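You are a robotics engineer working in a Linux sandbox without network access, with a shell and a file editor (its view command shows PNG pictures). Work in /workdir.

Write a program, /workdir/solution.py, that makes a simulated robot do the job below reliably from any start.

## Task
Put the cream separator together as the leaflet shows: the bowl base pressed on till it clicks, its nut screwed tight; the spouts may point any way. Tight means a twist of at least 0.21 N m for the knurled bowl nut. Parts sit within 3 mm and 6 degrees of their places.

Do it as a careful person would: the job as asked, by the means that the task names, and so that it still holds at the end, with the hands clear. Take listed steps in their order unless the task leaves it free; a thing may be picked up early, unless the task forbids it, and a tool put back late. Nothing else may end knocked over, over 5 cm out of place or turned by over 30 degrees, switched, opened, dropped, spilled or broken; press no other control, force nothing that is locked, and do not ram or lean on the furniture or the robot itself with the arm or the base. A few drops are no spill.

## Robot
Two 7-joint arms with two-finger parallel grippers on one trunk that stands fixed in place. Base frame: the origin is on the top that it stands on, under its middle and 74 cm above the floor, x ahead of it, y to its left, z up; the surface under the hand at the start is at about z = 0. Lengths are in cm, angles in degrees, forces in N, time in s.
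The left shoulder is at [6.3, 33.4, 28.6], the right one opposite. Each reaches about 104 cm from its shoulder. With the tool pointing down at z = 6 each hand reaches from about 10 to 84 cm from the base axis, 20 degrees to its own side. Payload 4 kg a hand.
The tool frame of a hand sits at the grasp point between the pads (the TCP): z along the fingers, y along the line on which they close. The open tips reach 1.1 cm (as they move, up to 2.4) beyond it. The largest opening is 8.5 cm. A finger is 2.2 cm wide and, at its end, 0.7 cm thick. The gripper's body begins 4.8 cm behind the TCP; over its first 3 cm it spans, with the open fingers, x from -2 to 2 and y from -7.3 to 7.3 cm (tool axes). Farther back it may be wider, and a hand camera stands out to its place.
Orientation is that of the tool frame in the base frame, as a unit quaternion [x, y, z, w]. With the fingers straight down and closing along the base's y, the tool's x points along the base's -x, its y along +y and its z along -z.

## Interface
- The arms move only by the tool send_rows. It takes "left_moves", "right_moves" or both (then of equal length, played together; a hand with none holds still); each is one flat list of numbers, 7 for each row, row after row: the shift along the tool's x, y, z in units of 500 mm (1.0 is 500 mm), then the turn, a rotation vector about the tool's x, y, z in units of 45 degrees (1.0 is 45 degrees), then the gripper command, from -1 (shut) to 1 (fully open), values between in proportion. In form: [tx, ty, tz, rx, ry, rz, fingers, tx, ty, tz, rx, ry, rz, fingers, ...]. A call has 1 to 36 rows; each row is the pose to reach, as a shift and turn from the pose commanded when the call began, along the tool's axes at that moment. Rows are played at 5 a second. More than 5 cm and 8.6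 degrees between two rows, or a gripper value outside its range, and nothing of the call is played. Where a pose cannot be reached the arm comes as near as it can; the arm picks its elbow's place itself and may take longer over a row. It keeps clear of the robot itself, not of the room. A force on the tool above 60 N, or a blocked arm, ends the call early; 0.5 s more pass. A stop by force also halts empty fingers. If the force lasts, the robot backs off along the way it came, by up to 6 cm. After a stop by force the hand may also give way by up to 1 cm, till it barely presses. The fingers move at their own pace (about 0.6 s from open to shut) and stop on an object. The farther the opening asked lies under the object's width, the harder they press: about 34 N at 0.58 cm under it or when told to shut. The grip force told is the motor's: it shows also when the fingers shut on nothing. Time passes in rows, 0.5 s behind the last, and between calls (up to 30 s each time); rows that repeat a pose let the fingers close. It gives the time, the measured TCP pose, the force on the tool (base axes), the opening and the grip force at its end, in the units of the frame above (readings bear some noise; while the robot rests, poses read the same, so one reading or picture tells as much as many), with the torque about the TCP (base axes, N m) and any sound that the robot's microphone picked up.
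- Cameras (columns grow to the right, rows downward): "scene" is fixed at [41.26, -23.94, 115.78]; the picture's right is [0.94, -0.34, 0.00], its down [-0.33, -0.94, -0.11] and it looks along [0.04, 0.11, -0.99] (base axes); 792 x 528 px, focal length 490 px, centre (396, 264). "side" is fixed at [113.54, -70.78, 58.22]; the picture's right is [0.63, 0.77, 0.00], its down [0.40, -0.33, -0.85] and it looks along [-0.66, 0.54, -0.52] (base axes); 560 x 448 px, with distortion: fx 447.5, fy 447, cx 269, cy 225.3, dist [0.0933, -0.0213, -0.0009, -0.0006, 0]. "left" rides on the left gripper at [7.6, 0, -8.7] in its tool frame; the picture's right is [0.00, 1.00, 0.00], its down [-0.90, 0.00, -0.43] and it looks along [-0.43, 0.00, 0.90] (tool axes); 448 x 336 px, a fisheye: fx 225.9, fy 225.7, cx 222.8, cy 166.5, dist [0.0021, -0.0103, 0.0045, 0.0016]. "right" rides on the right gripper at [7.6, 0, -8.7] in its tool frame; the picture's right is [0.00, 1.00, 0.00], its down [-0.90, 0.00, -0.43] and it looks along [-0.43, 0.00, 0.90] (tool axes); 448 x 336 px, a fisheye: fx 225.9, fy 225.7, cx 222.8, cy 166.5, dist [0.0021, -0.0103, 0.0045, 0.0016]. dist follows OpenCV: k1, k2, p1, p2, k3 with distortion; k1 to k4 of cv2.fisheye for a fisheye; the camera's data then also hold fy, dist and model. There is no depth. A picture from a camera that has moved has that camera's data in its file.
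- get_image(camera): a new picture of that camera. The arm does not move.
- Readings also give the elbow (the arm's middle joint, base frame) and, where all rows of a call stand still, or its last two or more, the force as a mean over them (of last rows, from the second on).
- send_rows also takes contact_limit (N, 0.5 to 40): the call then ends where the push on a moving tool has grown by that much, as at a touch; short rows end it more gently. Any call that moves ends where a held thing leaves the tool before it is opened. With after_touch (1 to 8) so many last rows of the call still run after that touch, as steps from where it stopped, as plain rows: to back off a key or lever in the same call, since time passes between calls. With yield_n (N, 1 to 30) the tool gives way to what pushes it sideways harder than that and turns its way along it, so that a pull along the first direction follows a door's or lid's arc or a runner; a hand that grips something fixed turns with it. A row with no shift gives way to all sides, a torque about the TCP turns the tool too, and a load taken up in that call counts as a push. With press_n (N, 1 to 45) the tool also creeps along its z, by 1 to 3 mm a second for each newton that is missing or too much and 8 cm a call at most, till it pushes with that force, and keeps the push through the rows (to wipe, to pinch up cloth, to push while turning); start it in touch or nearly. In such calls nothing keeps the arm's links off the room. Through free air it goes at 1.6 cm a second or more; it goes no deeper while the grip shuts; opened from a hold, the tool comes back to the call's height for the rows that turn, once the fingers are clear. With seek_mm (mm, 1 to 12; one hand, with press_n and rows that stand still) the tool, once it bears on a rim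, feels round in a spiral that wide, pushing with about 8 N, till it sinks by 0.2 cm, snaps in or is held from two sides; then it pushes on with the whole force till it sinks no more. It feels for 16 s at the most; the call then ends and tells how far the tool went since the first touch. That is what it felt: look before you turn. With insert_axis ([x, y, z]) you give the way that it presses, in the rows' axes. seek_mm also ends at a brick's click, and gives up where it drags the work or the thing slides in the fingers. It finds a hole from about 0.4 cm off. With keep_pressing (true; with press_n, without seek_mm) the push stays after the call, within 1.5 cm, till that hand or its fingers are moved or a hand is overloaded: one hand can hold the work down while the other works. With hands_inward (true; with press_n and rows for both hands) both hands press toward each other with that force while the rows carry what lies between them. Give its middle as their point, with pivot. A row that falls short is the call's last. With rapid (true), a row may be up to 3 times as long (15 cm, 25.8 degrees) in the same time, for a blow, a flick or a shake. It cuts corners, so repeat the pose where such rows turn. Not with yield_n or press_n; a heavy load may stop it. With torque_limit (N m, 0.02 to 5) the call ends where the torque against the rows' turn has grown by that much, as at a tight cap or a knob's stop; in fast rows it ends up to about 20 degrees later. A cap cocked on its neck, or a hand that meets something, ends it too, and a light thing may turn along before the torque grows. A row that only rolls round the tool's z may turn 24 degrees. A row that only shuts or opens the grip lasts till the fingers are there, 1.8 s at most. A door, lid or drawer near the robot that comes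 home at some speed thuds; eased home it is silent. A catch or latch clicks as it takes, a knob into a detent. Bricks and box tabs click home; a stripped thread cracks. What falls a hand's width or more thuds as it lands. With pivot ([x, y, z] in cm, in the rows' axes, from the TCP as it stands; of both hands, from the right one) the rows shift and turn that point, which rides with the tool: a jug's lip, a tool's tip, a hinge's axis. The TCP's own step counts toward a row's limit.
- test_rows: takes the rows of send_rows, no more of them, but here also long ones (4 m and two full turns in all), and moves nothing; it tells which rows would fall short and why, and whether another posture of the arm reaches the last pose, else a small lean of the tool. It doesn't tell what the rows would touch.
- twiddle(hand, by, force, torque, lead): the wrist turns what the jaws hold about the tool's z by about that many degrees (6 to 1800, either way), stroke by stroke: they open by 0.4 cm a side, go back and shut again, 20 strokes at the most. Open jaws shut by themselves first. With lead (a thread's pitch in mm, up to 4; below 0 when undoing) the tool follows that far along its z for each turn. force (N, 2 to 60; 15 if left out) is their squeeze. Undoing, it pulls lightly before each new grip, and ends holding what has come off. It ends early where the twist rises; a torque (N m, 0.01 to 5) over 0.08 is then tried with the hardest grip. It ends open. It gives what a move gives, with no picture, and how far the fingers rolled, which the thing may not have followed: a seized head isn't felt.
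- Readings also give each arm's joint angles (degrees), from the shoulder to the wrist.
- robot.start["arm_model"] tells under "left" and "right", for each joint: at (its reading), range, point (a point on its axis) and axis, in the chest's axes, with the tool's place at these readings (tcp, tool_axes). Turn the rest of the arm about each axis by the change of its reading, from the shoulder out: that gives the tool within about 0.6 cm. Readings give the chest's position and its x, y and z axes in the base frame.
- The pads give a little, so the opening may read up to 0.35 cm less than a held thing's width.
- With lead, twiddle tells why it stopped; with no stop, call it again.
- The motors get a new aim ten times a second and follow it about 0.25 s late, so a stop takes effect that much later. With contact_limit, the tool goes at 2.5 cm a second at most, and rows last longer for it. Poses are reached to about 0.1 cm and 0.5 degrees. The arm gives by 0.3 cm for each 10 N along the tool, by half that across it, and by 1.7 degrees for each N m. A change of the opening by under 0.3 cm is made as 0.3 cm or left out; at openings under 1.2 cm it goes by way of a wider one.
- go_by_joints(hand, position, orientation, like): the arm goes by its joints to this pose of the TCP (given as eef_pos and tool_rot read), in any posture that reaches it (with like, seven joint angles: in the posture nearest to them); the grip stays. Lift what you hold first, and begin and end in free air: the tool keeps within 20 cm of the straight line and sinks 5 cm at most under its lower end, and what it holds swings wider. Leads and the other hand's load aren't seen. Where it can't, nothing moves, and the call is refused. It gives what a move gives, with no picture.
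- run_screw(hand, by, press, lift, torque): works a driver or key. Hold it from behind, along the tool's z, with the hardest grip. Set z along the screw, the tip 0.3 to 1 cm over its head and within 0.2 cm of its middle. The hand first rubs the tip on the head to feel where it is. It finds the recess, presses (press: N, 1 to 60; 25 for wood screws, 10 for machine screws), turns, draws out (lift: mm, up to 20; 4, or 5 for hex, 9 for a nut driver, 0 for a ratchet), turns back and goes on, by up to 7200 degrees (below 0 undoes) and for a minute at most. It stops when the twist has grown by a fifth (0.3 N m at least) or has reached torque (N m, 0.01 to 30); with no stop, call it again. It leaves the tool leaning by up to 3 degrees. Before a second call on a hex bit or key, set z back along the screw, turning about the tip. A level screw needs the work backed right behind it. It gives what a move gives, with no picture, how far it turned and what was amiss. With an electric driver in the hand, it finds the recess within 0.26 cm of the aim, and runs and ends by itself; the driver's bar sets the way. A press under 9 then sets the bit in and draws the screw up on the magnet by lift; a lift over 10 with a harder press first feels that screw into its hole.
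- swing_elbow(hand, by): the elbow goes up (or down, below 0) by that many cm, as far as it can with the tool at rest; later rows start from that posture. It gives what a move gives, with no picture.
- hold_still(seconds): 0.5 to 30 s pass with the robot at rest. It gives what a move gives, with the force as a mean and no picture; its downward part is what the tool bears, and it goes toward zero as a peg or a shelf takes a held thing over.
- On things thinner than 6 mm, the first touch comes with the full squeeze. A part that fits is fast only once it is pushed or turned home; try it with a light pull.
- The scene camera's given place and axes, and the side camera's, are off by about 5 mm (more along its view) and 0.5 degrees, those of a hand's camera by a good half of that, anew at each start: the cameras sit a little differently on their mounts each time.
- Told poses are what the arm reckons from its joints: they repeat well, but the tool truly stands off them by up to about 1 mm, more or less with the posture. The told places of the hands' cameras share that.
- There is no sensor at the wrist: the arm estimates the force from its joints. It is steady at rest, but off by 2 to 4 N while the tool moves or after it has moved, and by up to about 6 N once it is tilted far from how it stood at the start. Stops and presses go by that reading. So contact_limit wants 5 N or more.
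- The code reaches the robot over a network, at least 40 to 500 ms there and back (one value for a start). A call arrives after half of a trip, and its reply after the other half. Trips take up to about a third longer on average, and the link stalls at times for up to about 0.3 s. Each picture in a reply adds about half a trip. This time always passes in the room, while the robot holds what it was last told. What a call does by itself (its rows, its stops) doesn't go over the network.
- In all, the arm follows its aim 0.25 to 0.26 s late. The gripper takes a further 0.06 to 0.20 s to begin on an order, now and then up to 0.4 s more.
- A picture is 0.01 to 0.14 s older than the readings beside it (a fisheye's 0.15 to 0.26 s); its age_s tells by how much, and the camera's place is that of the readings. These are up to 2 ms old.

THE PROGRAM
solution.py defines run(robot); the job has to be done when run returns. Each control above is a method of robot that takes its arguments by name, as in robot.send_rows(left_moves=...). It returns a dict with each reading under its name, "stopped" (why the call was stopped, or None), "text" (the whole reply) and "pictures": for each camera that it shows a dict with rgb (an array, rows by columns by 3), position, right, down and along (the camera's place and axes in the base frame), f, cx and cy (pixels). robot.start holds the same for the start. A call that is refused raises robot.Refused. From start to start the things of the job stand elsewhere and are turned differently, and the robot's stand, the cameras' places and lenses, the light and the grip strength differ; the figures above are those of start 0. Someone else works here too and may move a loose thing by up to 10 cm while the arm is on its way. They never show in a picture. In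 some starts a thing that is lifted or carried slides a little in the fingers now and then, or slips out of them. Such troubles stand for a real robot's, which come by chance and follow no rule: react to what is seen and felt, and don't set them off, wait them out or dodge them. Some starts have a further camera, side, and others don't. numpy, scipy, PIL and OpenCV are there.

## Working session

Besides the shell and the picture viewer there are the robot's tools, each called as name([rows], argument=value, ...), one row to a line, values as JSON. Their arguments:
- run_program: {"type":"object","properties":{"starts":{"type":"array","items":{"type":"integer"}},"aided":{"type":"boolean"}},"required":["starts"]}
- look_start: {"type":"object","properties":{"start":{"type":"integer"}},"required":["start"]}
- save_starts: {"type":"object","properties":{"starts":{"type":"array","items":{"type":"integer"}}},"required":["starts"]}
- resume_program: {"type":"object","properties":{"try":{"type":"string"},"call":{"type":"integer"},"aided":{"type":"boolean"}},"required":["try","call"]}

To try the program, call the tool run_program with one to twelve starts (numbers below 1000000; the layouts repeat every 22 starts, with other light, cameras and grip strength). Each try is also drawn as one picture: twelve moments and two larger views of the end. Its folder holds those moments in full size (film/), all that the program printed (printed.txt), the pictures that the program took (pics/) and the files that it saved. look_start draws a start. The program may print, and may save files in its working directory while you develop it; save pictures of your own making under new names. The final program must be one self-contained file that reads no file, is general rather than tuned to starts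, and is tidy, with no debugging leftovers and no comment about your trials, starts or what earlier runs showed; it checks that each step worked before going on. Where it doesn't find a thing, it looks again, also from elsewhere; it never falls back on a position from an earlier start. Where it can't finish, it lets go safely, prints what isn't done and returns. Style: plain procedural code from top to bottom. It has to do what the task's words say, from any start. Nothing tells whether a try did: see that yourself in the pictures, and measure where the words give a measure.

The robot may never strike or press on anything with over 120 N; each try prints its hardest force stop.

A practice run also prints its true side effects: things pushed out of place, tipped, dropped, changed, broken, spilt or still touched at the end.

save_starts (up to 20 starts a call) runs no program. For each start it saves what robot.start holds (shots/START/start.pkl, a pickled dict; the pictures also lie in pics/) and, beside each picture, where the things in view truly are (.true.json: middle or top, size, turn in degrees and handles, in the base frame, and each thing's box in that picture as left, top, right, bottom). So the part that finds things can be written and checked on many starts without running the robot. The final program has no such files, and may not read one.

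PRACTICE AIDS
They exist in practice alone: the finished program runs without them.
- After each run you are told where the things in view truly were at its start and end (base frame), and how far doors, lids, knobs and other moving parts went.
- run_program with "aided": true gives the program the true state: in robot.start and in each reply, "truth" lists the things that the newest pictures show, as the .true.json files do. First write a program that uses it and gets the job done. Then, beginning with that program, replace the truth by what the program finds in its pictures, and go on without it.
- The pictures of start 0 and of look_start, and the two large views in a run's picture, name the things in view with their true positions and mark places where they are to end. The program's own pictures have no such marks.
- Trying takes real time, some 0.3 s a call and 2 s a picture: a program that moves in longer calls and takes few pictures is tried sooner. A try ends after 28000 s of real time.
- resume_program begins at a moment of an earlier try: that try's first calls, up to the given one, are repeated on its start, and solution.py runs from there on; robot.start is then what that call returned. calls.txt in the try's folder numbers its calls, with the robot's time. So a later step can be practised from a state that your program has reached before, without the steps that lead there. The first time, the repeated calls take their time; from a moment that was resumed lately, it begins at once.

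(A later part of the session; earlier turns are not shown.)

```bash
cd /workdir; ls; ls dev tmp; wc -l dev/*.py; cat dev/build.sh
```

```text
dev
old
pics
runs
shots
solution.py
start0
tmp
dev:
build.sh
cam.py
devlib.py
e0.py
e1.py
e2.py
e3.py
e4.py
e5.py
e6.py
fit0.py
geo.py
instr.py
lib0.py
p1_head.py
p2_vision.py
p3_motion.py
p4_finding.py
p5_job.py
plan.py
rep_det.py
sift_cal.py
test_det.py

tmp:
a.png
a.txt
b.txt
c.png
c2.png
c3.png
cal005.pkl
cal007.pkl
cal1.py
col.py
crop.py
det_0.pkl
det_20.pkl
lg.sh
m.png
m.py
m0.png
m1.png
m2.png
m3.png
mont.py
o1.txt
o2.txt
side.py
standing.pkl
t.py
t1.py
t10.py
t11.py
t12.py
t13.py
t14.py
t2.py
t3.py
t4.py
t5.py
t6.py
t7.py
t8.py
t9.py
truth.py
xy005.pkl
    48 dev/cam.py
    29 dev/devlib.py
     1 dev/e0.py
    22 dev/e1.py
    64 dev/e2.py
    52 dev/e3.py
    65 dev/e4.py
     3 dev/e5.py
    39 dev/e6.py
    70 dev/fit0.py
    47 dev/geo.py
    50 dev/instr.py
    98 dev/lib0.py
   153 dev/p1_head.py
   498 dev/p2_vision.py
   265 dev/p3_motion.py
   321 dev/p4_finding.py
   442 dev/p5_job.py
     4 dev/plan.py
    12 dev/rep_det.py
    55 dev/sift_cal.py
    27 dev/test_det.py
  2365 total
#!/bin/sh
cd /workdir; cat dev/p[0-9]_*.py dev/instr.py dev/$1 > solution.py; python3 -c "import ast;ast.parse(open('/workdir/solution.py').read())"
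```

```bash
cd /workdir; cat dev/p1_head.py dev/p2_vision.py
```

```text
"""Assemble the cream separator in the leaflet's order. Lengths in cm, angles in degrees.

Every part is a solid of revolution. Its pose is a pair (foot, axis): the middle of its
underside and the unit vector along which it stands.
"""
import cv2
import numpy as np
from scipy import ndimage
from scipy.optimize import least_squares
from scipy.spatial.transform import Rotation

UP = np.array([0.0, 0.0, 1.0])
HANDS = ("left", "right")

# outline: half the cross-section as (radius, height), anticlockwise; rings: the edges that show
# in a picture, the plainest from above first; under: those that show from below; paint:
# (radius, height, colour) on the surface, the main colour first.
SHAPES = {
    "housing": dict(
        outline=[(0, 0), (7.6, 0), (7.6, .6), (6.8, .6), (5.6, 5.6), (5.13, 5.6), (5.13, 6),
                 (.8, 6), (.8, 6.3), (.4, 6.3), (.4, 7.2), (0, 7.2)],
        rings=[(5.13, 5.97), (7.6, .6), (.8, 6.2)],
        paint=[(6.2, 3.1, "red"), (7.1, .6, "red"), (2.5, 6, "steel"), (4.5, 6, "steel")]),
    "base": dict(
        outline=[(0, 0), (3.8, 0), (3.8, 1.65), (3.53, 1.65), (3.53, 1.25), (.6, 1.25),
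                 (.6, 10.1), (0, 10.2)],
        rings=[(3.83, 1.65), (3.11, 1.28), (3.53, 1.62), (.58, 1.15), (.55, 10.08)],
        under=[(3.8, 0)],
        paint=[(1.5, 1.25, "steel"), (2.5, 1.25, "steel"), (3.3, 1.28, "gasket"), (2.5, 0, "steel")]),
    "distributor": dict(
        outline=[(.68, 1.2), (2.3, 0), (2.6, 0), (2.6, .33), (1.15, 1.4), (.95, 1.4), (.95, 6),
                 (.68, 6)],
        rings=[(2.59, .33), (.68, 6.05), (.95, 5.97)],
        under=[(2.6, 0), (.68, 1.2)],
        paint=[(1.6, 1.07, "brass"), (2.2, .63, "brass"), (.95, 3.5, "brass"), (1.5, .59, "brass"),
               (.2, 6, "dark")]),
    "disc": dict(
        outline=[(1.07, 1.6), (2.55, 0), (2.8, 0), (2.8, .32), (1.39, 1.72), (1.39, 1.93),
                 (1.07, 1.93)],
        rings=[(2.81, .32), (1.07, 1.93), (1.39, 1.93)],
        under=[(2.8, 0), (2.55, 0), (1.07, 1.6)],
        paint=[(1.8, 1.31, "steel"), (2.4, .72, "steel"), (1.6, 1.03, "steel"), (2.3, .27, "steel")]),
    "necked disc": dict(
        outline=[(1.03, 1.6), (2.55, 0), (2.8, 0), (2.8, .35), (1.28, 1.75), (1.28, 3.4),
                 (1.03, 3.4)],
        rings=[(2.8, .35), (1.02, 3.45), (1.3, 1.74), (1.26, 3.37)],
        under=[(2.8, 0), (2.55, 0), (1.03, 1.6)],
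        paint=[(1.7, 1.36, "copper"), (2.4, .72, "copper"), (1.28, 2.6, "copper"),
               (1.8, .79, "copper")]),
    "hood": dict(
        outline=[(.71, 7.3), (1.5, 7.3), (1.5, 5.8), (3.1, 4.1), (3.1, 0), (3.4, 0), (3.4, 4.18),
                 (1.79, 6), (1.79, 7.8), (.71, 7.8)],
        rings=[(3.41, 4.18), (.72, 7.83), (1.79, 7.75), (1.79, 6), (3.4, .05)],
        under=[(3.4, 0), (3.1, 0)],
        paint=[(1.25, 7.8, "steel"), (2.4, 5.31, "steel"), (3, 4.63, "steel"), (3.1, 1, "steel"),
               (.2, 7.8, "dark")]),
    "nut": dict(
        outline=[(.68, 0), (1.35, 0), (1.35, 1.2), (.68, 1.2)],
        rings=[(1.33, 1.16), (.69, 1.23), (1.36, .06)],
        under=[(1.33, .04), (.69, -.03), (1.36, 1.14)],
        paint=[(1.02, 1.2, "pale brass"), (1.35, .6, "pale brass"), (1.02, 0, "pale brass"),
               (.2, 1.2, "dark")]),
    "skim spout": dict(
        outline=[(5.2, 0), (5.6, 0), (5.6, 7.4), (5.2, 7.4), (5.2, 4.7), (4, 4.95), (4, 4.35),
                 (5.2, 4.2)],
        rings=[(5.62, 7.37), (5.18, 7.32), (4.03, 4.37), (5.6, .05)],
        paint=[(5.4, 7.4, "blue"), (4.6, 4.83, "blue"), (5.6, 3, "blue"), (5.2, 6, "blue")]),
    "cream spout": dict(
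        outline=[(2.62, .8), (4.8, .6), (4.8, 0), (5.1, 0), (5.1, .55), (5.62, .55), (5.62, 4.8),
                 (5.2, 4.8), (5.2, 1.05), (2.62, 1.1)],
        rings=[(5.63, 4.75), (2.63, 1.1), (5.18, 4.7), (5.63, .55)],
        paint=[(3.2, 1.09, "yellow"), (4.4, 1.07, "yellow"), (5.2, 3, "yellow")]),
    "float chamber": dict(
        outline=[(.35, 0), (5.1, 0), (5.1, .55), (5.62, .55), (5.62, 3.4), (5.2, 3.4), (5.2, .82),
                 (2.92, .82), (2.92, 1.45), (2.6, 1.45), (2.6, .82), (.35, .82)],
        rings=[(5.63, 3.35), (2.94, 1.45), (.37, .8), (5.18, 3.3), (5.63, .55)],
        paint=[(1.6, .82, "steel"), (4, .82, "steel"), (5.4, 3.4, "steel")]),
    "float": dict(
        outline=[(0, 0), (2.2, 0), (2.4, .25), (2.4, 1.15), (.68, 1.36), (.68, 2.3), (0, 2.3)],
        rings=[(2.41, 1.15), (.68, 2.28), (.68, 1.37), (2.39, .25)],
        under=[(2.39, .25), (2.41, 1.15)],
        paint=[(.3, 2.3, "red"), (1.2, 1.3, "red"), (2, 1.2, "red"), (1.2, 0, "red")]),
    "tank": dict(
        outline=[(.62, 0), (5.1, 0), (5.1, .55), (6, .55), (7.5, 3.4), (8.25, 7.1), (7.95, 7.1),
                 (7.2, 3.5), (5.7, .88), (1.2, .88), (1.2, 2), (.62, 2)],
        rings=[(8.25, 7.03), (1.21, 1.98), (.64, 1.98), (1.2, .88), (5.7, .88)],
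        paint=[(3, .88, "steel"), (5, .88, "steel"), (7.55, 5.2, "steel"), (.92, 2, "pale brass")]),
    "tap plug": dict(
        outline=[(0, 0), (.5, 0), (.58, 1.3), (1.02, 1.35), (1.02, 1.65), (.58, 2), (.58, 5.3),
                 (1.07, 5.47), (1.07, 7.05), (.8, 7.33), (0, 7.33)],
        rings=[(1.09, 7.06), (1.06, 5.47), (.8, 7.36), (1.01, 1.66), (.58, 2)],
        paint=[(.58, 2.6, "pale brass"), (.58, 3.6, "pale brass"), (.8, 1.83, "pale brass"),
               (.4, 7.33, "slate"), (1.07, 6.2, "slate")]),
    "pipe": dict(outline=[(0, 0), (1.5, 0), (1.5, 6.8), (0, 6.8)]),
    "peg": dict(outline=[(0, 0), (1.15, 0), (1.15, 4.2), (.9, 4.2), (.9, 5.1), (0, 5.1)]),
    "post": dict(outline=[(0, 0), (7, 0), (7, 39), (0, 39)]),
}
PIPE_HEIGHT = {"skim spout": 5.3, "cream spout": 2}
RACK_HEIGHT = {"disc": 2.62, "tap plug": 1.4}
BOARD_HEIGHT, PEG_SPACING = 1.2, 7.55

# Colours as stretches (from, to, width) in log(R/G), log(G/B), with grey at the origin.
WOOD = np.array([.115, .14])
COLOURS = {
    "steel": ((-.04, -.04), (.025, .04), .045),
    "slate": ((-.04, -.07), (.02, .02), .05),
    "brass": ((.14, .34), (.36, 1.3), .07),
    "pale brass": ((.11, .24), (.36, 1.2), .07),
    "yellow": ((.11, .33), (.2, 1.1), .07),
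    "copper": ((.33, .26), (.85, 1), .11),
    "red": ((.35, .05), (1.4, .35), .13),
    "gasket": ((.17, .01), (.8, .15), .08),
    "blue": ((-.14, -.1), (-1.2, -.6), .1),
}

# width: what the jaws hold; grip: how far over the part's foot; depth: how far the fingertips
# go beyond that; wall: the radius at which a wide part is held by its wall; seat: the foot's
# height in the finished separator; entry: the foot's height where it first meets a close fit.
PARTS = {
    "base": dict(width=1.2, grip=6.5, depth=1, seat=6.45, entry=7.2),
    "distributor": dict(width=1.9, grip=4.2, depth=1, seat=7.7, entry=15.5),
    "disc": dict(width=5.6, grip=.16, depth=1.05, seat=7.95, entry=15),
    "necked disc": dict(width=2.55, grip=2.7, depth=.8, seat=11.35, entry=15),
    "hood": dict(width=3.6, grip=7, depth=.75, seat=7.7, entry=13.5),
    "nut": dict(width=2.7, grip=.75, depth=.45, seat=15.5, entry=16.7),
    "skim spout": dict(width=.4, grip=6.4, depth=1, wall=5.4, seat=5.62, entry=8),
    "cream spout": dict(width=.4, grip=3.2, depth=1, wall=5.4, seat=12.42, entry=13.5),
    "float chamber": dict(width=.4, grip=2.2, depth=1, wall=5.4, seat=16.62, entry=17.3),
    "float": dict(width=1.35, grip=1.95, depth=.42, seat=17.5, entry=18.2),
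    "tank": dict(width=2.4, grip=1.6, depth=.5, seat=19.42, entry=20.2),
    "tap plug": dict(width=2.15, grip=6.2, depth=1, seat=20.4, entry=21.6),
}
# Where the first hand holds a part that lies or is upside down, to pass it to the other.
PASSING_GRIPS = {
    "base": dict(width=7.6, grip=.8, depth=.8),
    "distributor": dict(width=5.2, grip=.16, depth=1),
    "disc": dict(width=5.6, grip=.16, depth=1.05),
    "necked disc": dict(width=5.6, grip=.17, depth=1.05),
    "hood": dict(width=6.8, grip=1.5, depth=1.2),
    "float": dict(width=4.8, grip=.6, depth=.6),
    "tap plug": dict(width=1.16, grip=3.3, depth=.8),
}
DISCS, DISC_PITCH = 7, .5
THREAD_PITCH, NUT_TORQUE = .2, .3
ORDER = ["base", "distributor", *["disc"] * DISCS, "necked disc", "hood", "nut", "skim spout",
         "cream spout", "float chamber", "float", "tank", "tap plug"]
FASTENED = ("base", "nut")
FULL_OPENING = 8.5
WHOLE_TABLE = (0, 95, -95, 95)
MEETING_POINT = np.array([46.0, 0.0, 42.0])

# How freely a fit may shift (cm) and turn (degrees) a pose, along and about three axes.
LEVEL, ANY_WAY = (1, 1, 0, 0, 0, 0), (1, 1, 1, 10, 10, 10)


# ------------------------------------------------------------------ geometry

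def unit(v):
    return v / np.maximum(np.linalg.norm(v, axis=-1, keepdims=True), 1e-9)


def heading(angle):
    return np.array([np.cos(np.radians(angle)), np.sin(np.radians(angle)), 0.0])


def bearing(v):
    return float(np.degrees(np.arctan2(v[1], v[0])))


def apart(a, b):
    """The level distance between two points."""
    return float(np.hypot(a[0] - b[0], a[1] - b[1]))


def turn_by(vector):
    return Rotation.from_rotvec(vector, degrees=True).as_matrix()


def angle_between(a, b):
    return float(np.degrees(np.arccos(np.clip(a @ b, -1, 1))))


def frame_of(axis):
    side = unit(np.cross([0, 1, 0] if abs(axis[1]) < .9 else [1, 0, 0], axis))
    return np.column_stack([side, np.cross(axis, side), axis])


def circle(radius, height, count):
    a = np.arange(count) * 2 * np.pi / count
    return np.column_stack([radius * np.cos(a), radius * np.sin(a), np.full(count, float(height))])


def size_of(kind):
    """The part's greatest radius and its height."""
    return np.max(SHAPES[kind]["outline"], axis=0)


def surface_points(kind, pose, step=1.0):
    """Points all over the part at this pose."""
    outline = np.array(SHAPES[kind]["outline"], float)
    rings = [circle(*(a + (b - a) * share), int(8 + 4 * a[0] / step)) for a, b in zip(outline, outline[1:])
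             for share in np.linspace(0, 1, int(np.linalg.norm(b - a) / step) + 2)]
    return pose[0] + np.vstack(rings) @ frame_of(pose[1]).T


def paint_of(kind):
    """The part's coloured rings as (radius, height, colour, the surface's normal)."""
    shape = SHAPES[kind]
    if "spots" not in shape:
        starts = np.array(shape["outline"], float)
        spans = np.roll(starts, -1, 0) - starts
        shape["spots"] = []
        for radius, height, colour in shape["paint"]:
            offsets = (radius, height) - starts
            shares = np.clip((offsets * spans).sum(1) / (spans ** 2).sum(1), 0, 1)
            dr, dz = unit(spans[np.argmin(np.linalg.norm(offsets - shares[:, None] * spans, axis=1))])
            shape["spots"].append((radius, height, colour, (0, 1) if colour == "dark" else (dz, -dr)))
    return shape["spots"]


def section_of(kind):
    """The cross-section as a mask of 50 cells to the cm, a little inside the true surface."""
    shape = SHAPES[kind]
    if "section" not in shape:
        mask = np.zeros((600, 500), np.uint8)
        cv2.fillPoly(mask, [np.round(np.array(shape["outline"]) * 50).astype(np.int32)], 1)
        whole = np.pad(np.hstack([mask[:, ::-1], mask]), ((4, 0), (0, 0)))
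        shape["section"] = cv2.erode(whole, np.ones((7, 7), np.uint8))[4:, 500:] > 0
    return shape["section"]


def fingertip(gap):
    """How far the tips reach beyond the TCP at this opening."""
    return 2.4 - 5.7 + np.sqrt(5.7 ** 2 - (gap / 2 - .6) ** 2)


def box_points(low, high, step):
    spans = [np.linspace(a, b, int(np.ceil((b - a) / step)) + 1) for a, b in zip(low, high)]
    return np.stack(np.meshgrid(*spans, indexing="ij"), -1).reshape(-1, 3)


def gripper_boxes(gap):
    """Fingers, their links and the palm as boxes (low corner, high corner) in the tool frame."""
    tip, half = fingertip(gap), gap / 2
    boxes = [((-2, -6.5 - .1 * gap, -7.8), (2, 6.5 + .1 * gap, -4.8))]
    for width, inner, outer, back, front in ((1.1, half, half + .75, tip - 2, tip),
                                             (1.1, half, half + 1.4, tip - 3.8, tip - 2),
                                             (1.6, half + .3, half + 2.6, tip - 5, tip - 3.8),
                                             (2, half * .4, 5 + .25 * gap, -4.8, tip - 5)):
        boxes.append(((-width, inner, back), (width, outer, front)))
        boxes.append(((-width, -outer, back), (width, -inner, front)))
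    return boxes


# ------------------------------------------------------------------ pictures

def project(view, points):
    x, y, z = np.moveaxis((points - view["eye"]) @ view["axes"], -1, 0)
    k = view["dist"]
    if view["model"] == "fisheye":
        r = np.maximum(np.hypot(x, y), 1e-9)
        t = np.minimum(np.arctan2(r, z), 1.4)
        s = t * t
        scale = t * (1 + s * (k[0] + s * (k[1] + s * (k[2] + s * k[3])))) / r
        u, v = x * scale, y * scale
    else:
        a, b = x / np.maximum(z, 1e-3), y / np.maximum(z, 1e-3)
        s = np.minimum(a * a + b * b, 1.5)
        scale = 1 + s * (k[0] + s * (k[1] + s * k[4]))
        u = a * scale + 2 * k[2] * a * b + k[3] * (s + 2 * a * a)
        v = b * scale + 2 * k[3] * a * b + k[2] * (s + 2 * b * b)
    return np.stack([view["cx"] + view["fx"] * u, view["cy"] + view["fy"] * v], -1)


def sample(image, pixels, method=cv2.INTER_LINEAR):
    grid = np.clip(pixels, -9, 2000).astype(np.float32).reshape(len(pixels), -1, 2)
    values = cv2.remap(image, grid[..., 0], grid[..., 1], method)
    return values.reshape(pixels.shape[:-1] + image.shape[2:])


def chroma_of(rgb):
    log = np.log(cv2.GaussianBlur(rgb.astype(np.float32), (0, 0), .6) + 8)
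    return log[..., :2] - log[..., 1:], log.mean(-1)


def white_balance(rgb):
    """A camera's colour cast and the wood's brightness, from the grey and the wood it shows."""
    chroma, light = chroma_of(rgb)
    lit = (light > 4.1) & (light < 5.45)
    bins = np.arange(-.305, .45, .01)
    counts = np.histogram2d(*chroma[lit].T, bins=[bins, bins])[0]
    counts = np.sqrt(ndimage.gaussian_filter(counts, 1.5))
    both = (counts * ndimage.shift(counts, -WOOD / .01, order=1))[15:46, 15:46]
    cast = (np.array(np.unravel_index(np.argmax(both), both.shape)) - 15) * .01
    wooden = lit & (np.linalg.norm(chroma - cast - WOOD, axis=-1) < .05)
    return cast, float(np.median(light[wooden if wooden.any() else lit]))


def slopes_of(image):
    return cv2.Scharr(image, cv2.CV_32F, 1, 0) / 32, cv2.Scharr(image, cv2.CV_32F, 0, 1) / 32


def edge_field(gx, gy, floor):
    """Edge direction as a doubled angle; its length is near 1 at a clear edge and 0 elsewhere."""
    xx, yy, xy = (gx * gx).sum(-1), (gy * gy).sum(-1), (gx * gy).sum(-1)
    return np.stack([xx - yy, 2 * xy], -1) / (xx + yy + floor * floor)[..., None]


def remount(view, mount):
    """Correct a view's place by the camera's error on its mount (shift, turn)."""
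    view["eye"] = view["told eye"] + view["told axes"] @ mount[:3]
    view["axes"] = view["told axes"] @ turn_by(mount[3:])


def make_view(picture, balance, mount, tool=None, gap=None):
    axes = np.column_stack([picture["right"], picture["down"], picture["along"]])
    view = {"told eye": np.array(picture["position"], float),
< truncated lines 318-361 >
        view["maps"][colour] = match.astype(np.float32)
    return view["maps"][colour]


def in_sight(view, points, solids):
    """Which points lie in the picture, hidden neither by the gripper nor by these solids."""
    pixels = project(view, points)
    seen = sample(view["free"], pixels) > .99
    if view["tool"] is not None:
        before_fingers = (points - view["tool"][0]) @ view["tool"][1] - (1.3, 0, 0)
        near = (before_fingers[:, 0] > 0) & (before_fingers[:, 2] < 2)
        seen |= near & (sample(view["inside"], pixels) > .99)
    steps = np.arange(.1, 13, .1)[None, :, None]
    rays = points[:, None] + unit(view["eye"] - points)[:, None] * steps
    for kind, (foot, axis) in solids:
        height = (rays - foot) @ axis
        radius = np.sqrt(np.maximum(((rays - foot) ** 2).sum(-1) - height ** 2, 0))
        cells = np.clip(height * 50 + .5, 0, 599), np.clip(radius * 50 + .5, 0, 499)
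        seen &= ~section_of(kind)[cells[0].astype(int), cells[1].astype(int)].any(1)
    return seen


def visible_edges(view, kind, pose, others=()):
    """Points on the part's rings and side contours, with tangents, in the part's frame."""
    foot, axis = pose
    frame = frame_of(axis)
    eye = (view["eye"] - foot) @ frame
    points, tangents = [], []
    shape = SHAPES[kind]
    for radius, height in shape.get("under", shape["rings"]) if eye[2] < 0 else shape["rings"]:
        ring = circle(radius, height, int(16 + 14 * radius))
        points.append(ring)
        tangents.append(unit(np.cross(UP, ring)))
    outline = np.array(shape["outline"], float)
    for (r0, z0), (r1, z1) in zip(outline, outline[1:]):
        if z1 - z0 < .9 or r1 == 0:
            continue
        cosine = (r0 + (r1 - r0) / (z1 - z0) * (eye[2] - z0)) / max(np.hypot(*eye[:2]), 1e-6)
        if abs(cosine) < .9:
            for side in (-1, 1):
                out = heading(bearing(eye) + side * np.degrees(np.arccos(cosine)))
                low, high = r0 * out + z0 * UP, r1 * out + z1 * UP
                shares = np.linspace(0, 1, int(3 * (z1 - z0)) + 2)[1:-1, None]
                points.append(low + shares * (high - low))
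                tangents.append(np.tile(unit(high - low), (len(shares), 1)))
    points, tangents = np.vstack(points), np.vstack(tangents)
    seen = in_sight(view, foot + points @ frame.T, [(kind, pose), *others])
    return points[seen], tangents[seen]


def pixels_and_normals(view, points, tangents):
    pixels = project(view, points)
    along = unit(project(view, points + .02 * tangents) - pixels)
    return pixels, np.stack([along[..., 1], -along[..., 0]], -1)


def edge_agreement(view, pixels, normals):
    field = sample(view["edges"], pixels)
    x, y = normals[..., 0], normals[..., 1]
    return field[..., 0] * (x * x - y * y) + field[..., 1] * 2 * x * y


def nearest_edges(view, pixels, normals, reach):
    """For each pixel the offset along its normal to the best edge, and that edge's weight."""
    steps = np.arange(-reach - .25, reach + .3, .25)
    line = pixels[:, None] + normals[:, None] * steps[None, :, None]
    gx, gy = (sample(view[name], line, cv2.INTER_CUBIC) for name in ("gx", "gy"))
    across = np.linalg.norm(gx * normals[:, None, :1] + gy * normals[:, None, 1:], axis=-1)
    peaks = (across[:, 1:-1] > across[:, :-2]) & (across[:, 1:-1] >= across[:, 2:])
    best = np.argmax(peaks * across[:, 1:-1] * np.exp(-.5 * (steps[1:-1] / reach) ** 2), 1) + 1
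    index = np.arange(len(pixels))
    before, top, after = (across[index, best + k] for k in (-1, 0, 1))
    offsets = steps[best] + .125 * (before - after) / np.minimum(before - 2 * top + after, -1e-6)
    offsets = np.where(peaks.any(1), offsets, 0)
    agreement = edge_agreement(view, line[index, best], normals)
    return offsets, np.where(peaks.any(1), np.clip(agreement, 0, 1), 0)


def moved(pose, change, axes, pivot):
    """The pose shifted and turned (change: six numbers along axes) about a point on its axis."""
    foot, axis = pose
    new_axis = turn_by(axes @ change[3:]) @ axis
    return foot + pivot * (axis - new_axis) + axes @ change[:3], new_axis


def fit_pose(views, kind, pose, freedom, axes=np.eye(3), pivot=0.0, others=()):
    """Pull the part's edges onto the pictures'; freedom is how far each of six numbers may go."""
    freedom = np.asarray(freedom, float)
    change = np.zeros(6)
    for reach in (2.5, 1.75, 1.25, 1.25):
        now = moved(pose, change, axes, pivot)
        frame, centre = frame_of(now[1]), now[0] + pivot * now[1]
        rows = []
        for view in views:
            points, tangents = visible_edges(view, kind, now, others)
            if len(points) < 12:
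                continue
            arms = (points - pivot * UP) @ frame.T
            pixels, normals = pixels_and_normals(view, centre + arms, tangents @ frame.T)
            motions = [*axes.T, *(np.radians(np.cross(line, arms)) for line in axes.T)]
            slopes = [((project(view, centre + arms + .01 * motion) - pixels) * normals).sum(-1) / .01
                      for motion in motions]
            rows.append(np.column_stack([*slopes, *nearest_edges(view, pixels, normals, reach)]))
        if not rows:
            break
        rows = np.vstack(rows)
        slope, offsets, weights = rows[:, :6] * freedom, rows[:, 6], rows[:, 7]
        step = np.zeros(6)
        for _ in range(6):
            trust = weights / (1 + ((offsets - slope @ step) / (.35 * reach)) ** 2)
            step = np.linalg.solve(slope.T @ (slope * trust[:, None]) + np.eye(6),
                                   slope.T @ (trust * offsets) - change / np.maximum(freedom, 1e-9))
        change += step * freedom
    return moved(pose, change, axes, pivot)


def visible_paint(view, kind, pose, others=()):
    """For each colour the points of the part that show it to the camera."""
    frame, painted = frame_of(pose[1]), {}
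    for radius, height, colour, normal in paint_of(kind):
        spots = pose[0] + circle(radius, height, 20) @ frame.T
        facing = (unit(view["eye"] - spots) * (circle(*normal, 20) @ frame.T)).sum(1)
        spots = spots[facing > (.7 if colour == "dark" else .3)]
        # A hole shows dark only while the table closes it from below.
        if len(spots) > 3 and (colour != "dark" or pose[0][2] < 2):
            painted.setdefault(colour, []).extend(spots[in_sight(view, spots, [(kind, pose), *others])])
    return {colour: np.array(spots) for colour, spots in painted.items() if len(spots) > 3}


def match_of(views, kind, pose, others=()):
    """How well the pictures show the part at this pose, by edges and colours, from 0 to 1."""
    foot, frame = pose[0], frame_of(pose[1])
    edges, shares = [], {}
    for view in views:
        points, tangents = visible_edges(view, kind, pose, others)
        if len(points) < 20:
            continue
        pixels, normals = pixels_and_normals(view, foot + points @ frame.T, tangents @ frame.T)
        offsets, weights = nearest_edges(view, pixels, normals, 1.5)
        edges.extend(weights * np.exp(-.5 * (offsets / .9) ** 2))
        for colour, spots in visible_paint(view, kind, pose, others).items():
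            shares.setdefault(colour, []).extend(sample(colour_map(view, colour), project(view, spots)))
    colours = [np.mean(match) for match in shares.values()]
    return float(np.sqrt(np.mean(edges) * (np.mean(colours) + min(colours)) / 2)) if colours else 0.0


def edge_scores(views, kind, pose, changes, axes=np.eye(3), pivot=0.0, others=()):
    """How well the part's edges lie on the pictures' after each of these changes of its pose."""
    frame = frame_of(pose[1])
    turns = turn_by(changes[:, 3:] @ axes.T).transpose(0, 2, 1)
    centres = pose[0] + pivot * pose[1] + changes[:, :3] @ axes.T
    scores = np.zeros(len(changes))
    for view in views:
        points, tangents = visible_edges(view, kind, pose, others)
        if len(points) >= 20:
            thin = slice(None, None, 1 + len(points) // 120)
            arms, tangents = (points[thin] - pivot * UP) @ frame.T, tangents[thin] @ frame.T
            pixels, normals = pixels_and_normals(view, centres[:, None] + arms @ turns, tangents @ turns)
            scores += edge_agreement(view, pixels, normals).mean(1)
    return scores


def colour_scores(views, kind, pose, shifts):
    """How well the part's colours lie on the pictures' after each of these shifts."""
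    scores = np.zeros(len(shifts))
    for view in views:
        painted = visible_paint(view, kind, pose)
        for colour, spots in painted.items():
            pixels = project(view, shifts[:, None] + spots[::1 + len(spots) // 16])
            scores += sample(colour_map(view, colour), pixels).mean(1) / len(painted)
    return scores


def changes_within(spans):
    ranges = [np.arange(-int(far / step), int(far / step) + 1) * step for far, step in spans]
    return np.stack(np.meshgrid(*ranges, indexing="ij"), -1)


def search_pose(views, kind, pose, spans, freedom, axes=np.eye(3), pivot=0.0, others=()):
    """The best pose within spans (six pairs: how far, in what steps) of this one, and its match."""
    changes = changes_within(spans)
    flat = changes.reshape(-1, 6)
    scores = edge_scores(views, kind, pose, flat, axes, pivot, others).reshape(changes.shape[:-1])
    peaks = np.flatnonzero(scores == ndimage.maximum_filter(scores, 3))
    results = []
    for peak in peaks[np.argsort(-scores.ravel()[peaks])[:3]]:
        start = moved(pose, flat[peak], axes, pivot)
        fitted = fit_pose(views, kind, start, freedom, axes, pivot, others)
        results.append((fitted, match_of(views, kind, fitted, others)))
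    return max(results, key=lambda result: result[1])


def plan_view(view, area, cell, height):
    """Where the cells of a level grid at this height lie in the picture."""
    key = (area, cell, round(height * 2) / 2)
    if key not in view["maps"]:
        x, y = np.arange(area[0], area[1], cell), np.arange(area[2], area[3], cell)
        grid = np.stack(np.broadcast_arrays(x[:, None], y[None, :], key[2]), -1)
        view["maps"][key] = project(view, grid).astype(np.float32)
    return view["maps"][key]


def ring_kernel(radius, cell):
    """A ring-shaped weight, and the doubled angle of its normal, on a grid."""
    half = int(radius / cell) + 2
    x, y = np.indices((2 * half + 1, 2 * half + 1)) - half
    weight = np.clip(1 - abs(np.hypot(x, y) - radius / cell), 0, 1)
    angle = 2 * np.arctan2(x, y)
    return weight / weight.sum(), np.cos(angle), np.sin(angle)


def find_standing(view, kind, area, level, cell=.25, count=4):
    """Parts of this kind standing at this level within area (x0, x1, y0, y1), as (pose, match)."""
    edges, colours = 0, []
    for radius, height in SHAPES[kind]["rings"][:2]:
        flat = sample(view["image"], plan_view(view, area, cell, level + height))
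        field = edge_field(*slopes_of(cv2.GaussianBlur(flat, (0, 0), .7)), 30 * cell)
        weight, cosine, sine = ring_kernel(radius, cell)
        edges += (cv2.filter2D(field[..., 0], -1, weight * cosine)
                  + cv2.filter2D(field[..., 1], -1, weight * sine)) / 2
    for radius, height, colour, normal in paint_of(kind):
        if normal[1] > -.1:
            flat = sample(colour_map(view, colour), plan_view(view, area, cell, level + height))
            colours.append(cv2.filter2D(flat, -1, ring_kernel(radius, cell)[0]))
    scores = np.maximum(edges, 0) * np.mean(colours, 0)
    peaks = np.argwhere((scores == ndimage.maximum_filter(scores, int(2.5 / cell))) & (scores > .06))
    found = []
    for i, j in peaks[np.argsort(-scores[tuple(peaks.T)])[:count]]:
        foot = np.array([area[0] + i * cell, area[2] + j * cell, level])
        pose = fit_pose([view], kind, (foot, UP), LEVEL)
        found.append((pose, match_of([view], kind, pose)))
    return sorted(found, key=lambda result: -result[1])


def silhouette(view, solids):
    mask = np.zeros(view["free"].shape, np.uint8)
    for kind, pose in solids:
        pixels = np.clip(project(view, surface_points(kind, pose, 2)), -999, 999)
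        cv2.fillConvexPoly(mask, cv2.convexHull(np.round(pixels).astype(np.int32)), 1)
    return mask


def coloured_places(views, kind, area, top, known, count):
    """Compact places in space where all views see the part's colour, apart from the known solids."""
    cell = .5
    spans = np.arange(area[0], area[1], cell), np.arange(area[2], area[3], cell), np.arange(.5, top, cell)
    grid = np.stack(np.meshgrid(*spans, indexing="ij"), -1)
    votes, voters = 0, 0
    for view in views:
        pixels = project(view, grid.reshape(len(grid), -1, 3))
        seen = sample(view["free"] * (1 - silhouette(view, known)), pixels)
        votes += seen * sample(colour_map(view, SHAPES[kind]["paint"][0][2]), pixels)
        voters += seen
    solid = ((votes / np.maximum(voters, 2)) ** 4).reshape(grid.shape[:-1])
    blur = np.clip(size_of(kind)[0] / 2, 1, 1.4) / cell
    density = ndimage.gaussian_filter(solid, blur, mode=("nearest", "nearest", "constant"))
    density -= 1.5 * ndimage.gaussian_filter(density, (3 * blur, 3 * blur, 0), mode="nearest")
    peaks = np.argwhere((density == ndimage.maximum_filter(density, 7)) & (density > .02))
    return grid[tuple(peaks[np.argsort(-density[tuple(peaks.T)])[:count]].T)]


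def stands_out(views, kind, pose, known):
    """The share of the part's surroundings in the pictures that hasn't its own colour."""
    shares = []
    for view in views:
        own = silhouette(view, [(kind, pose)])
        inner, outer = (cv2.dilate(own, np.ones((size, size), np.uint8)) for size in (7, 17))
        border = (outer > inner) & (view["free"] > silhouette(view, known))
        shares.extend(1 - colour_map(view, SHAPES[kind]["paint"][0][2])[border])
    return float(np.mean(shares)) if shares else 1.0


def find_fallen(views, kind, place, others):
    """The part near this place, whichever way it lies, as (pose, match)."""
    pivot = size_of(kind)[1] * .45
    changes = changes_within([(1.65, .4)] * 2 + [(1.6, .5)] + [(0, 1)] * 3).reshape(-1, 6)
    guesses = []
    for index, height in enumerate(np.linspace(1, -1, int(np.clip(100 * pivot, 100, 250)))):
        axis = np.sqrt(1 - height ** 2) * heading(137.5 * index) + height * UP
        pose = place - pivot * axis, axis
        colours = colour_scores(views, kind, pose, changes[:, :3])
        likely = np.argsort(-colours)[:150]
        scores = colours[likely] + edge_scores(views, kind, pose, changes[likely])
        guesses.append((scores.max(), (pose[0] + changes[likely[np.argmax(scores)], :3], axis)))
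    results = []
    for _, pose in sorted(guesses, key=lambda guess: -guess[0])[:len(guesses) // 14]:
        for _ in range(3):
            pose = fit_pose(views, kind, pose, ANY_WAY, pivot=pivot, others=others)
        results.append((pose, match_of(views, kind, pose, others)))
    return max(results, key=lambda result: result[1])
```

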